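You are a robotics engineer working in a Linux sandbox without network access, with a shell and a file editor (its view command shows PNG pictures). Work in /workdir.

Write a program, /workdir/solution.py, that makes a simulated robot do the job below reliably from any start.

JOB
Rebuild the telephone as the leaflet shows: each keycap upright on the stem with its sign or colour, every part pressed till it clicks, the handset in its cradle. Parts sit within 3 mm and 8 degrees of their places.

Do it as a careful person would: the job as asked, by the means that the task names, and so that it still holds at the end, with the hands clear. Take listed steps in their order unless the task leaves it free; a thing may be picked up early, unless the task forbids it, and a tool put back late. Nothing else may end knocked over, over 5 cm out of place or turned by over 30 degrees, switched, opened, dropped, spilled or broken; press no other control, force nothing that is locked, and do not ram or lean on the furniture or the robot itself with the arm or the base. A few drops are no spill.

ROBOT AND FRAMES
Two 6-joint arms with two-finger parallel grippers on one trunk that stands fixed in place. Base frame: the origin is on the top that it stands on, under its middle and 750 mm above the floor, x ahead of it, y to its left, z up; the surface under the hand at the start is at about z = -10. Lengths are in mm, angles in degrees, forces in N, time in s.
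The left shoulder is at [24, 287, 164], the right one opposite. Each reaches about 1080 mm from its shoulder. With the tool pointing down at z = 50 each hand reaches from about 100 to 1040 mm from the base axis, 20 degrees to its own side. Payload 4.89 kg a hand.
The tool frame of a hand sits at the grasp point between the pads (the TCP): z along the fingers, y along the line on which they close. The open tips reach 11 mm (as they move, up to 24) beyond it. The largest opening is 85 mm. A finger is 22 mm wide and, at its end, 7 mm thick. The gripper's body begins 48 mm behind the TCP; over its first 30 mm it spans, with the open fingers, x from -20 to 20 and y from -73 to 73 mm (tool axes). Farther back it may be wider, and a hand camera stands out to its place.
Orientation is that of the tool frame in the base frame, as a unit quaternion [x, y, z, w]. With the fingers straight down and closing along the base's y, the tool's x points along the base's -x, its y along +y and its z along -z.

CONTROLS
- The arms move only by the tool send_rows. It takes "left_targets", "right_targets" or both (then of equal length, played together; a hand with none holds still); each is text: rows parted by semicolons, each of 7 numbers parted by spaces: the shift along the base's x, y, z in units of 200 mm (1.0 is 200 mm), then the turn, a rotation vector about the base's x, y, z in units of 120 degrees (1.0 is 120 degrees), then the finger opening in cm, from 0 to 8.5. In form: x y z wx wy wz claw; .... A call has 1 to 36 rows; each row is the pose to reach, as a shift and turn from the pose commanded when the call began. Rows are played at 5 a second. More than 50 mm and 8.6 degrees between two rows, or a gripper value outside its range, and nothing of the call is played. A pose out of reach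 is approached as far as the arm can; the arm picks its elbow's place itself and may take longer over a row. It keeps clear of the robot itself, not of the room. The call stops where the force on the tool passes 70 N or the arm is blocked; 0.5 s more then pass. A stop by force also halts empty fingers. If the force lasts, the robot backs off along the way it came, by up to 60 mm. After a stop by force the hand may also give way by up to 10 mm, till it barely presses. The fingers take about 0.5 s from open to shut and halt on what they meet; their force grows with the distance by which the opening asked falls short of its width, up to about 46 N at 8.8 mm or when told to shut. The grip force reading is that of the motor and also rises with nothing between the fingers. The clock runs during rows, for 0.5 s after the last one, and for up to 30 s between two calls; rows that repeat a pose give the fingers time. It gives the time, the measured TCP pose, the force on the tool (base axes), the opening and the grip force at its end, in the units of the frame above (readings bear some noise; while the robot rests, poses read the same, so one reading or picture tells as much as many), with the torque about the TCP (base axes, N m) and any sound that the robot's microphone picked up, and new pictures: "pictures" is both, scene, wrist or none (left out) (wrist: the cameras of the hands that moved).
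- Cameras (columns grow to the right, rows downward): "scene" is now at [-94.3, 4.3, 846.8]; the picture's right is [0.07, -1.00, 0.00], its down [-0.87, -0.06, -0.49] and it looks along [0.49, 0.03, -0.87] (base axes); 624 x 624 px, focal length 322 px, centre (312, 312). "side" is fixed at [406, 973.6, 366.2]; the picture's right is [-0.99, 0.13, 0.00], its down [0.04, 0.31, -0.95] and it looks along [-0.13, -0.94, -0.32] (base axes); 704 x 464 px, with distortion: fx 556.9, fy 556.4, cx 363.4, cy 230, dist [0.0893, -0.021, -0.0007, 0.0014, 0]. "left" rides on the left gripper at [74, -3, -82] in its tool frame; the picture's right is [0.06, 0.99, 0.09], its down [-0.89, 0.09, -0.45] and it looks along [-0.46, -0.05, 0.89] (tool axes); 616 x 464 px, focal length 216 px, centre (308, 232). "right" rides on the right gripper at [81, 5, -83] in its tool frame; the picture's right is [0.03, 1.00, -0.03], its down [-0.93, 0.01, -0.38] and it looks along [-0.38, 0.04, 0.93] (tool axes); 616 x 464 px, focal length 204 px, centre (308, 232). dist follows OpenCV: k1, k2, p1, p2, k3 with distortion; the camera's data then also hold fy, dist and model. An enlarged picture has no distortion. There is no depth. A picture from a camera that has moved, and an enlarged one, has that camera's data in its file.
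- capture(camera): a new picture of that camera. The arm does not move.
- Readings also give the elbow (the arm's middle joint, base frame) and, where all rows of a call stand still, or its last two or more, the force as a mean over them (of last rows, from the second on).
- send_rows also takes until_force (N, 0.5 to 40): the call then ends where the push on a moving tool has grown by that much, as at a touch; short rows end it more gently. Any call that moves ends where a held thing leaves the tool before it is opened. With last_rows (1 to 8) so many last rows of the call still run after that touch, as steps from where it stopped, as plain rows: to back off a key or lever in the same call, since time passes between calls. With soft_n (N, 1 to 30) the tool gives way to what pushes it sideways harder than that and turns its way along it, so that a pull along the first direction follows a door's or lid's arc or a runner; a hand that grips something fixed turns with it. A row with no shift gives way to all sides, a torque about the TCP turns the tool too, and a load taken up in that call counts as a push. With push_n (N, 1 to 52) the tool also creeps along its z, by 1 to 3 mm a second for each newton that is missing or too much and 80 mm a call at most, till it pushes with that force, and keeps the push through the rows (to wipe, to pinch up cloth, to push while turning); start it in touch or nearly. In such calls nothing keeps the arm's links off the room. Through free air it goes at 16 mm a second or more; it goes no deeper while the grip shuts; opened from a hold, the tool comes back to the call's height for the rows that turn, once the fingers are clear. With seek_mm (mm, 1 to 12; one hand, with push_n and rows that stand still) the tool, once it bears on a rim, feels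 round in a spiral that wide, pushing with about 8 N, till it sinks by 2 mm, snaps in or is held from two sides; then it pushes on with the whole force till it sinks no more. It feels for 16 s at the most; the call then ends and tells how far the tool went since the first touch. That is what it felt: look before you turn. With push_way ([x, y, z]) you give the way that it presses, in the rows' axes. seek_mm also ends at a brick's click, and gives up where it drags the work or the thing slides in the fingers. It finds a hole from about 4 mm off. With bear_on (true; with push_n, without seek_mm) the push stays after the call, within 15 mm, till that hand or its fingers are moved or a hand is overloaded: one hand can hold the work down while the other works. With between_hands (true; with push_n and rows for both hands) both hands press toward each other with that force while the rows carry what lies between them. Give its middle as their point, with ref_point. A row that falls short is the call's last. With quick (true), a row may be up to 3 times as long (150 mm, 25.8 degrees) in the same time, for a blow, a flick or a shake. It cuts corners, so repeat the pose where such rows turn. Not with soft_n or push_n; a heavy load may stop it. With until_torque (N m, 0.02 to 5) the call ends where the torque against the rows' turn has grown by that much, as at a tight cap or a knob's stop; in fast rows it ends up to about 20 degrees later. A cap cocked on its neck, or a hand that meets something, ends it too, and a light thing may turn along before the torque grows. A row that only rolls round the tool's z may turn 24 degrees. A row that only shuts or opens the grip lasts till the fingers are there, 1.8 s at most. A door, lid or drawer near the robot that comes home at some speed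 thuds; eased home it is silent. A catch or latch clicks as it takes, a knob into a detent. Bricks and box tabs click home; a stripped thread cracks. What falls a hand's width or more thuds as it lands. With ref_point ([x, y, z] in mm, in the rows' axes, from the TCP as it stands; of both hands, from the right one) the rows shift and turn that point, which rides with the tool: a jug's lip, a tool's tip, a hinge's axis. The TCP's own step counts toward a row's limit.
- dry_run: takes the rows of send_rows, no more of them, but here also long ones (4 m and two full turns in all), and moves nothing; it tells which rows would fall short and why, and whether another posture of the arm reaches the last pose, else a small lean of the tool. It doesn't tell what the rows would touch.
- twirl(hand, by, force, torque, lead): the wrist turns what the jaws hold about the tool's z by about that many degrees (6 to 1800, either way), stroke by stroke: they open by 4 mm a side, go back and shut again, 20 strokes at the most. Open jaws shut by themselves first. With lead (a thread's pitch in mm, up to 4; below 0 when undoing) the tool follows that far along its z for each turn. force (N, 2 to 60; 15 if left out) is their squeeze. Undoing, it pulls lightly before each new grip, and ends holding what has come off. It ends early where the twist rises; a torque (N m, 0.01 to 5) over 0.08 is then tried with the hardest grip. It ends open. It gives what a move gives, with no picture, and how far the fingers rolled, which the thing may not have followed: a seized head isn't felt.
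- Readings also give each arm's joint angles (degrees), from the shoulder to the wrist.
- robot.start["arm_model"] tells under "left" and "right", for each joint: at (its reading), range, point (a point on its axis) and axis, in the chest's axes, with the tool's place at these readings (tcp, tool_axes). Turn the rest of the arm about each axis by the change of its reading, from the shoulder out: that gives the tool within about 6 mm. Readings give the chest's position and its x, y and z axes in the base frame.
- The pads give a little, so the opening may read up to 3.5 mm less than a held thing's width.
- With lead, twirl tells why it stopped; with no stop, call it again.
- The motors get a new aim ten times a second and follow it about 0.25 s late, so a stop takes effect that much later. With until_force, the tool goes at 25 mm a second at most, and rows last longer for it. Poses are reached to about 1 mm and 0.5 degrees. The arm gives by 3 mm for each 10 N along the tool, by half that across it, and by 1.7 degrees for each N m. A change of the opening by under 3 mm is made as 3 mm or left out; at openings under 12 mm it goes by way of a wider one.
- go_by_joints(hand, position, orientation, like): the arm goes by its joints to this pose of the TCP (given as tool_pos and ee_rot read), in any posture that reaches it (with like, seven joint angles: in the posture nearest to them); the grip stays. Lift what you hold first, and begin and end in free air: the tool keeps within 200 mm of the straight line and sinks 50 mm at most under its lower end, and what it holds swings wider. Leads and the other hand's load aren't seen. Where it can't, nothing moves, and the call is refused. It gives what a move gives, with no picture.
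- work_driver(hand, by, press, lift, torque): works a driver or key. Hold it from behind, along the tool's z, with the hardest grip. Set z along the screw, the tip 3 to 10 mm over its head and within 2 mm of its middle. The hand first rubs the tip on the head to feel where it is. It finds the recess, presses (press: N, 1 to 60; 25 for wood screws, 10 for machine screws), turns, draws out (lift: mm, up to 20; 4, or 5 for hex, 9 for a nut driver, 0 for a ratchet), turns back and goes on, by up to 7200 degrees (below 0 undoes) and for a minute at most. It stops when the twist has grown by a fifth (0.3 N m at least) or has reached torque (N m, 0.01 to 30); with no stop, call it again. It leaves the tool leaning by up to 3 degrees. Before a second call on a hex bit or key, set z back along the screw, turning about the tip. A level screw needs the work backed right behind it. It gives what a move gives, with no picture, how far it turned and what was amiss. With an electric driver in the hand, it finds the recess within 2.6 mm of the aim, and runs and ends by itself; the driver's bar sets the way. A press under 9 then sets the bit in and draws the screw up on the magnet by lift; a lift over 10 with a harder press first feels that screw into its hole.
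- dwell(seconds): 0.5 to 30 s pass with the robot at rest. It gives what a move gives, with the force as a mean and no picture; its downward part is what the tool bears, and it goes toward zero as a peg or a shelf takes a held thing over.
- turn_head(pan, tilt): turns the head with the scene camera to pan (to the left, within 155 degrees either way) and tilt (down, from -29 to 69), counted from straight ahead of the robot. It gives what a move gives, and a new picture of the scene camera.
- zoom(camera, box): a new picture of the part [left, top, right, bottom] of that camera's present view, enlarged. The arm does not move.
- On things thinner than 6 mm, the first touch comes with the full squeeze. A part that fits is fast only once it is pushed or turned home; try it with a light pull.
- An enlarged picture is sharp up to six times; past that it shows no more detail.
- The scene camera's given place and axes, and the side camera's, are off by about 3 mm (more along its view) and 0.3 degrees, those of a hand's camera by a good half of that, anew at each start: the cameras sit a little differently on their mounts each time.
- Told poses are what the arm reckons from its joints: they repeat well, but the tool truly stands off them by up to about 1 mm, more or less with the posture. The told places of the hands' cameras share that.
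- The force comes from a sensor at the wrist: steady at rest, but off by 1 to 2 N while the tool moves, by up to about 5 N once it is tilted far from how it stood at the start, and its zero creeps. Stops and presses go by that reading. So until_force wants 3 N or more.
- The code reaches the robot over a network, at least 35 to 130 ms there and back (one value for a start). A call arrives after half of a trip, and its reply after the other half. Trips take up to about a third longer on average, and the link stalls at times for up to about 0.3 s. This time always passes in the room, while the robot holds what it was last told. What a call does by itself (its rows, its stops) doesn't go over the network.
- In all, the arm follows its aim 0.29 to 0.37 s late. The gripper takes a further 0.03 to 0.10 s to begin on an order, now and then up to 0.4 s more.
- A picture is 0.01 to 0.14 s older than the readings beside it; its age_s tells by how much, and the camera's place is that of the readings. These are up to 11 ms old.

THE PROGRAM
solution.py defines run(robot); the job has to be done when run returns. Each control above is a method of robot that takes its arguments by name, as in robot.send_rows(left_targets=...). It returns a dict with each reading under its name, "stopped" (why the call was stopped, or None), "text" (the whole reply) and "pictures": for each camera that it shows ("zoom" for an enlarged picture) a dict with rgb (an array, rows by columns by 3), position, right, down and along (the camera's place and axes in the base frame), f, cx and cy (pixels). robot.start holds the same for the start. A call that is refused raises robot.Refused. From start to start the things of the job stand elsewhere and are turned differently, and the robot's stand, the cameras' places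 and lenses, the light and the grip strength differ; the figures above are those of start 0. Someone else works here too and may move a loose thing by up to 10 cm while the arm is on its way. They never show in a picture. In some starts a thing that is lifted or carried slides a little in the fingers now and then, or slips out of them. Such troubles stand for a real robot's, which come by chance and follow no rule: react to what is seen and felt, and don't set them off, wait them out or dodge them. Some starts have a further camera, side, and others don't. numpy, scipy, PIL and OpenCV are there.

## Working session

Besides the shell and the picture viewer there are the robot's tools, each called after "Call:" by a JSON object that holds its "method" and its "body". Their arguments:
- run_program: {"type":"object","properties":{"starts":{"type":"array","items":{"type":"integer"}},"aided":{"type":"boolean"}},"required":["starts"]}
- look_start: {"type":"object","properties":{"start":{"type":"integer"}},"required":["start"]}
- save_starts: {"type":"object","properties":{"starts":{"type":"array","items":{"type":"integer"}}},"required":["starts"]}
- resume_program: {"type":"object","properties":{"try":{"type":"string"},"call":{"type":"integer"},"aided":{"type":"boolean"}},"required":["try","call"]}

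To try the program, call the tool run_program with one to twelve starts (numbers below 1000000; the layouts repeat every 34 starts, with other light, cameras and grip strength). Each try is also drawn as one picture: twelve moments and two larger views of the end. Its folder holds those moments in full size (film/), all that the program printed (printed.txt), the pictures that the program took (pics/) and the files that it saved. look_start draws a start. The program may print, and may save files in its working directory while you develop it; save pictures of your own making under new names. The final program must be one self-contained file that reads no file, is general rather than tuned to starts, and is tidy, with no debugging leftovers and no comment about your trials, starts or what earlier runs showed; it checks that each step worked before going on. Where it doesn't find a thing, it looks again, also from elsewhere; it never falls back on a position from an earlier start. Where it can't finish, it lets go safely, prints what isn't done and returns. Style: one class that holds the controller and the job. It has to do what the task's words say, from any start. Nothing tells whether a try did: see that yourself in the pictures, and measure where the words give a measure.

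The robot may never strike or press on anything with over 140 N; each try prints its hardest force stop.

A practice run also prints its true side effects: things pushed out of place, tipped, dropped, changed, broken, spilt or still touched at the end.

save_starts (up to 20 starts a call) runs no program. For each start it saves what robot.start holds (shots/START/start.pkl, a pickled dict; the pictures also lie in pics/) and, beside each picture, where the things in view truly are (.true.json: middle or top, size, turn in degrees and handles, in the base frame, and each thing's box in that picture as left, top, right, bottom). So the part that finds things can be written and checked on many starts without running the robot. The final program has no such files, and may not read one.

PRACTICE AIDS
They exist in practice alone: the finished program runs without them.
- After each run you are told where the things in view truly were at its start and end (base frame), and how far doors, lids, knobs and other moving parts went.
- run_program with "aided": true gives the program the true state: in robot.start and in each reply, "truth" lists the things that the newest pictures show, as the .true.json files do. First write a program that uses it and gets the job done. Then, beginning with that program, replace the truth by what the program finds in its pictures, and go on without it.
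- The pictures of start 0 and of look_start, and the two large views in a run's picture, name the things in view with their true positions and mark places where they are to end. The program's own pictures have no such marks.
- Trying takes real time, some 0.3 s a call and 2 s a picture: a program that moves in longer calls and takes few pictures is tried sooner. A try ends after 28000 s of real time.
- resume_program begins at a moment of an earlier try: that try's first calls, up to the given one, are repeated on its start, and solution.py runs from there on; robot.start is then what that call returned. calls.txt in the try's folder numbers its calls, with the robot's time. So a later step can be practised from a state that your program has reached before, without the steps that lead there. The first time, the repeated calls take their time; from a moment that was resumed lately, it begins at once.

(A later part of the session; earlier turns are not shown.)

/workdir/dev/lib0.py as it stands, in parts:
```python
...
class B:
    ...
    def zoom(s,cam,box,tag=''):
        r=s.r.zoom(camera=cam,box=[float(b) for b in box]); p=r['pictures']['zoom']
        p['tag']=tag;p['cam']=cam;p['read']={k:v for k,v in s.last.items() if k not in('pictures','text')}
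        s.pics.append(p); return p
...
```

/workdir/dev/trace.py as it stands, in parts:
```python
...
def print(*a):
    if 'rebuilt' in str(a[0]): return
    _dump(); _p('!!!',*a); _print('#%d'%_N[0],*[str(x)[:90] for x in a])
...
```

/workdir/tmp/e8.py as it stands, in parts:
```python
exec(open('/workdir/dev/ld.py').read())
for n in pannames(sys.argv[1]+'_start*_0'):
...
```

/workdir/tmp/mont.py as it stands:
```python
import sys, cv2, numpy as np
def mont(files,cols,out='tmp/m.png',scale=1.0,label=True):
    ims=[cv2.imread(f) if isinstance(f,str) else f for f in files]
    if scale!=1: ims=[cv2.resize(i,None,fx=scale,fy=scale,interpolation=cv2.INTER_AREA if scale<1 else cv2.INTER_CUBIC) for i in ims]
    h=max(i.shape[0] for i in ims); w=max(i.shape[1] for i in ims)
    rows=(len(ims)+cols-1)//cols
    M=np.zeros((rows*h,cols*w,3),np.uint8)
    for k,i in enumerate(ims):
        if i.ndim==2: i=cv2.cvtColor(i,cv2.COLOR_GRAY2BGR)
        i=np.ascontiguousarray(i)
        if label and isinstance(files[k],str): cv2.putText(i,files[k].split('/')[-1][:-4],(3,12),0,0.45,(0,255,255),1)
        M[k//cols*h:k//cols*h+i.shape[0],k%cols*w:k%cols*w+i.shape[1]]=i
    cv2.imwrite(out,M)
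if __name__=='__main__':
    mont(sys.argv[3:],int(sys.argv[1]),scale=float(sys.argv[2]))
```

View /workdir/runs/053_start1022/film.png

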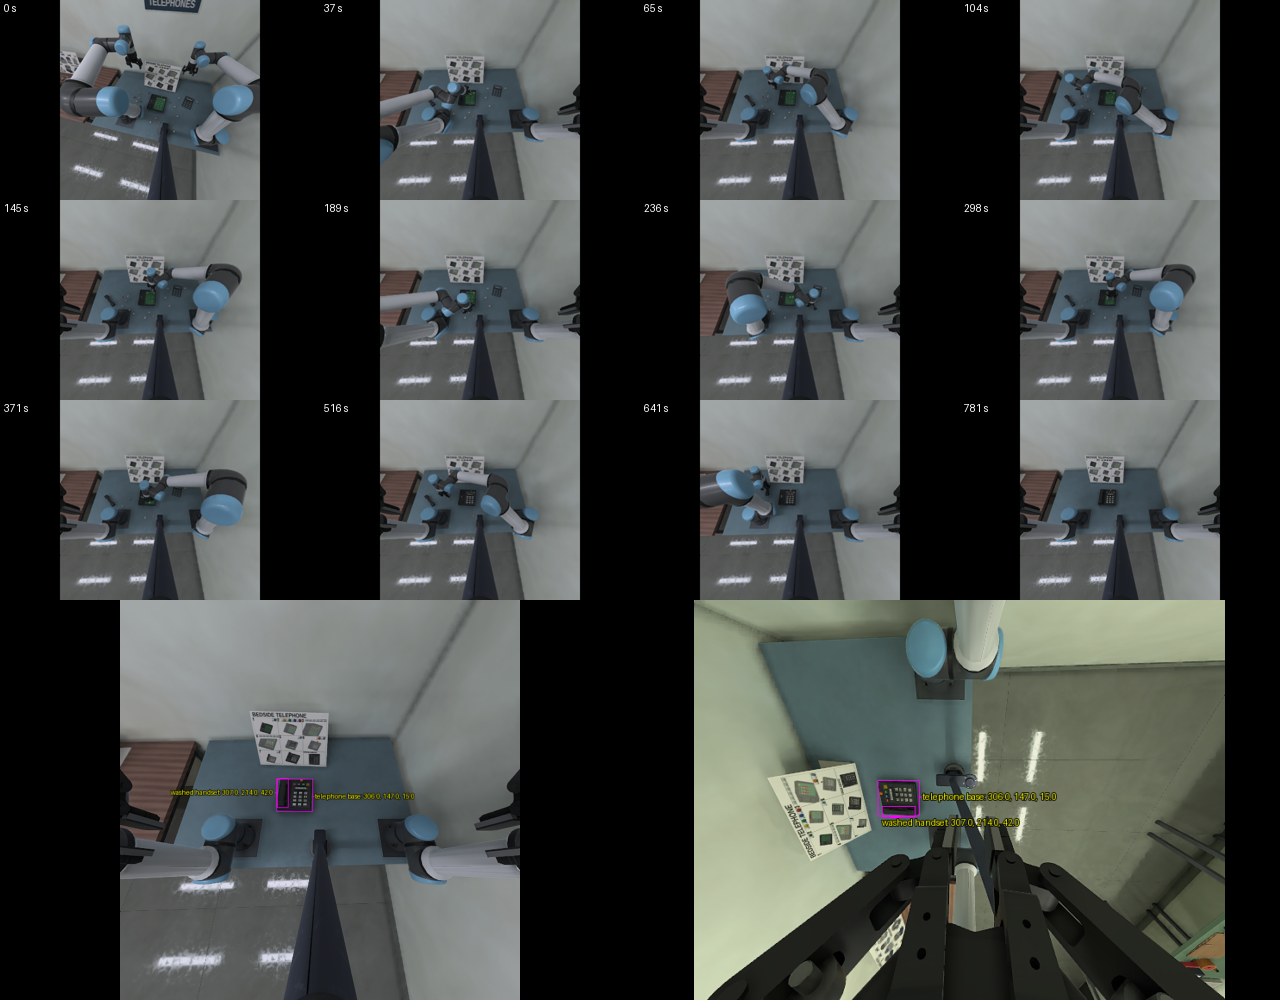

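```bash
cd /workdir && export OMP_NUM_THREADS=1 && python - <<'E'
exec(open('/workdir/dev/ld.py').read())
A=[];B=[]
for r in sorted(glob.glob('/workdir/runs/053_start*')):
    fs=sorted(glob.glob(r+'/pics/*zoom.png'),key=lambda f:int(f.split('/')[-1].split('_')[0]))
    a=cv2.resize(cv2.imread(fs[-1]),(300,226)); a=np.clip(a*1.3,0,255).astype(np.uint8); cv2.putText(a,r[-4:],(4,220),0,0.6,(0,255,255),2)
    im=cv2.imread(r+'/film.png')[600:,640:]
    m=(im[...,0]>200)&(im[...,2]>200)&(im[...,1]<90); ys,xs=np.nonzero(m)
    if len(xs):
        cx,cy=(xs.min()+xs.max())/2,(ys.min()+ys.max())/2; h=max(np.ptp(xs),np.ptp(ys))*1.2
        e=cv2.resize(cv2.getRectSubPix(im,(int(h*4/3),int(h)),(cx,cy)),(300,226),interpolation=cv2.INTER_CUBIC)
    else: e=cv2.resize(im,(300,226))
    A.append(np.vstack([a,np.clip(e*1.5,0,255).astype(np.uint8)]))
mont(A,5,scale=1)
E
head -3 runs/053_start1001/calls.txt; grep -c -i snap runs/053_start*/calls.txt | head -3
```

```text
1 2.1 s send_rows
2 4.2 s send_rows
3 9.1 s send_rows
runs/053_start1001/calls.txt:0
runs/053_start1004/calls.txt:0
runs/053_start1007/calls.txt:0
```

View /workdir/tmp/m.png

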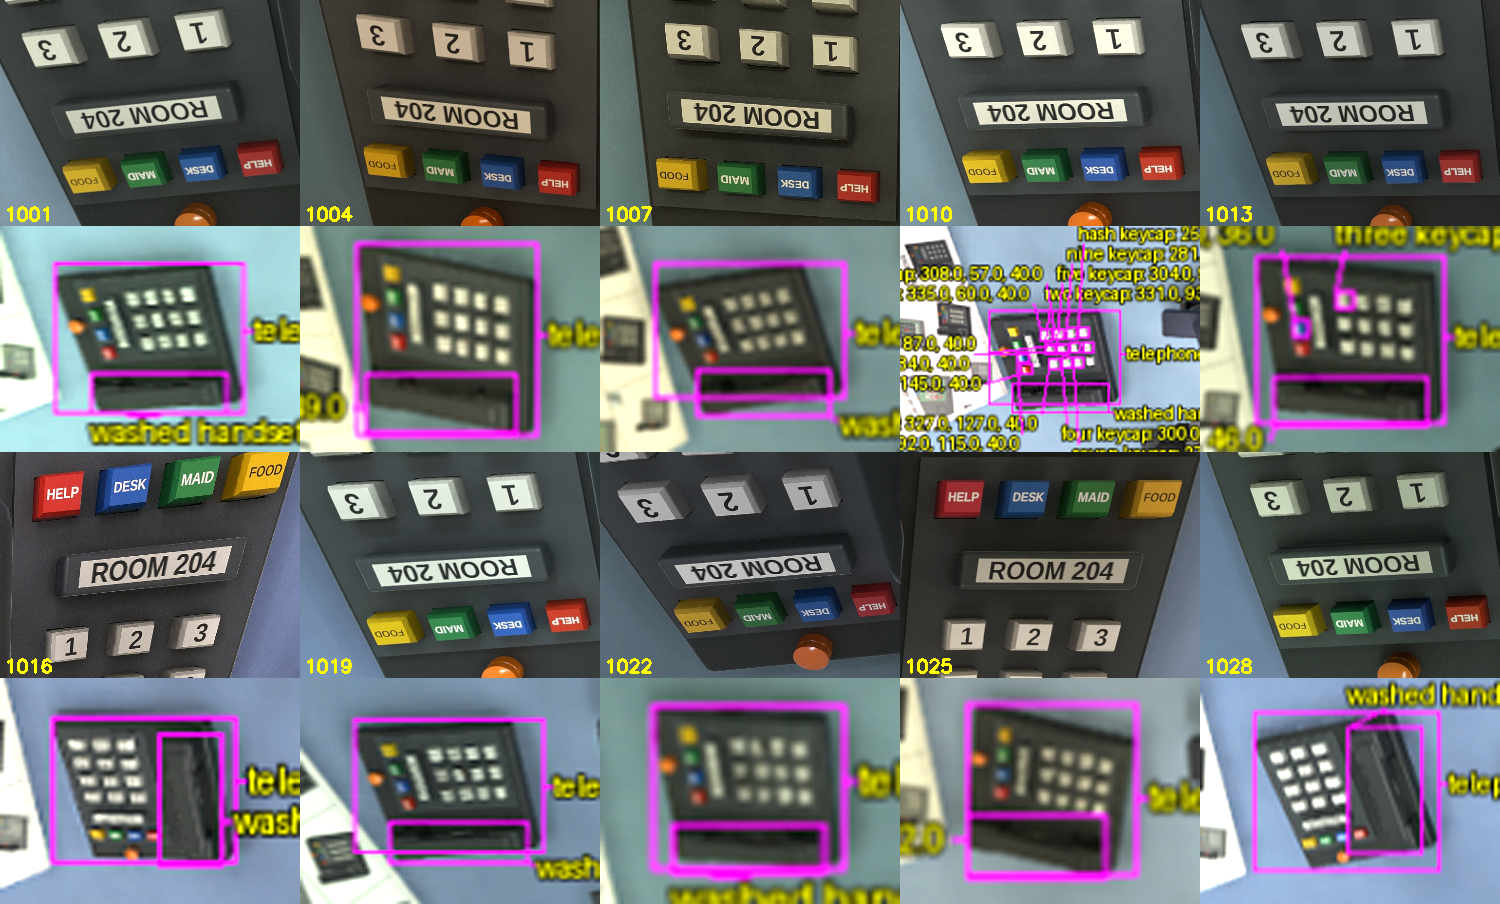

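```bash
cd /workdir && for s in 362 365 367; do echo == $s; awk '/does not slip/{f=1} f' runs/052_start$s/log.txt | awk '/> set_down/{g=1} /> survey/{g=0} g&&/ n=/{print} /pick held/{print} /> slip_on/{getline; print; exit}' | cut -c1-92; done; cmp solution.py runs/053_start1001/solution.py && echo same
```

```text
== 362
      #394 t=564.6 r n=8 [348.9, 270.2, 163.5] F [0.0, 0.4, -1.7] w 33.6   
      #395 t=572.5 r n=36 [349.8, 270.0, 56.5] F [0.4, 0.8, -0.4] w 33.6   
      #396 t=574.4 r n=6 [350.1, 270.4, 47.8] F [0.5, 1.1, 0.4] w 33.6  stopped in row 6 (ri
      #397 t=575.6 r n=2 [349.9, 270.1, 47.5] F [-0.3, 1.2, 0.3] w 38.0   
      #398 t=576.9 r n=3 [349.5, 269.6, 112.0] F [0.4, 1.7, -0.5] w 38.0   
  < pick held (0.3 0.0 41.3|-90.0)
      #427 t=610.8 r n=19 [338.6, 57.9, 73.1] F [-0.8, 0.7, 0.5] w 33.6  stopped in row 19 (
== 365
      #430 t=681.3 l n=9 [470.6, 300.1, 161.5] F [-0.6, -1.5, -2.1] w 33.6   
      #431 t=689.2 l n=36 [470.2, 300.2, 54.4] F [0.0, -1.4, -1.6] w 33.6   
      #432 t=691.3 l n=6 [470.5, 299.9, 43.2] F [-1.4, -1.8, 3.3] w 33.6  stopped in row 6 (
      #433 t=692.4 l n=2 [470.4, 300.1, 43.1] F [-0.4, -1.4, -0.2] w 37.9   
      #434 t=693.7 l n=3 [470.8, 300.3, 107.8] F [0.0, -1.6, -1.2] w 37.9   
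  < pick held (-0.7 0.0 42.0|90.0)
      #463 t=727.5 r n=19 [245.8, 145.5, 72.3] F [0.1, 0.1, 0.7] w 33.6  stopped in row 19 (
== 367
      #408 t=608.8 r n=9 [379.3, -149.5, 147.0] F [0.1, -0.3, -0.9] w 15.9   
      #409 t=616.6 r n=36 [379.7, -149.8, 41.4] F [0.2, -0.5, -0.5] w 15.9   
      #410 t=618.5 r n=5 [379.8, -149.6, 31.6] F [-0.4, -0.5, 0.4] w 15.9  stopped in row 5 
      #411 t=619.6 r n=2 [379.8, -149.6, 31.6] F [-0.2, -0.5, 0.6] w 20.1   
      #412 t=620.9 r n=3 [379.5, -149.9, 95.4] F [0.2, -0.6, 0.2] w 20.1   
  < pick held (0.2 -0.3 30.1|179.9)
      #444 t=662.4 r n=17 [362.1, 110.3, 61.1] F [-0.2, -1.6, 1.0] w 16.5   
same
```

```bash
cd /workdir && cmp solution.py tmp/final_053.py && echo identical && python3 -c "import ast;ast.parse(open('solution.py').read());print('parses')" && wc -l solution.py && grep -nE "open\(|imwrite|\.save\(|pickle|truth|np\.load" solution.py | head
```

```text
identical
parses
1706 solution.py
```

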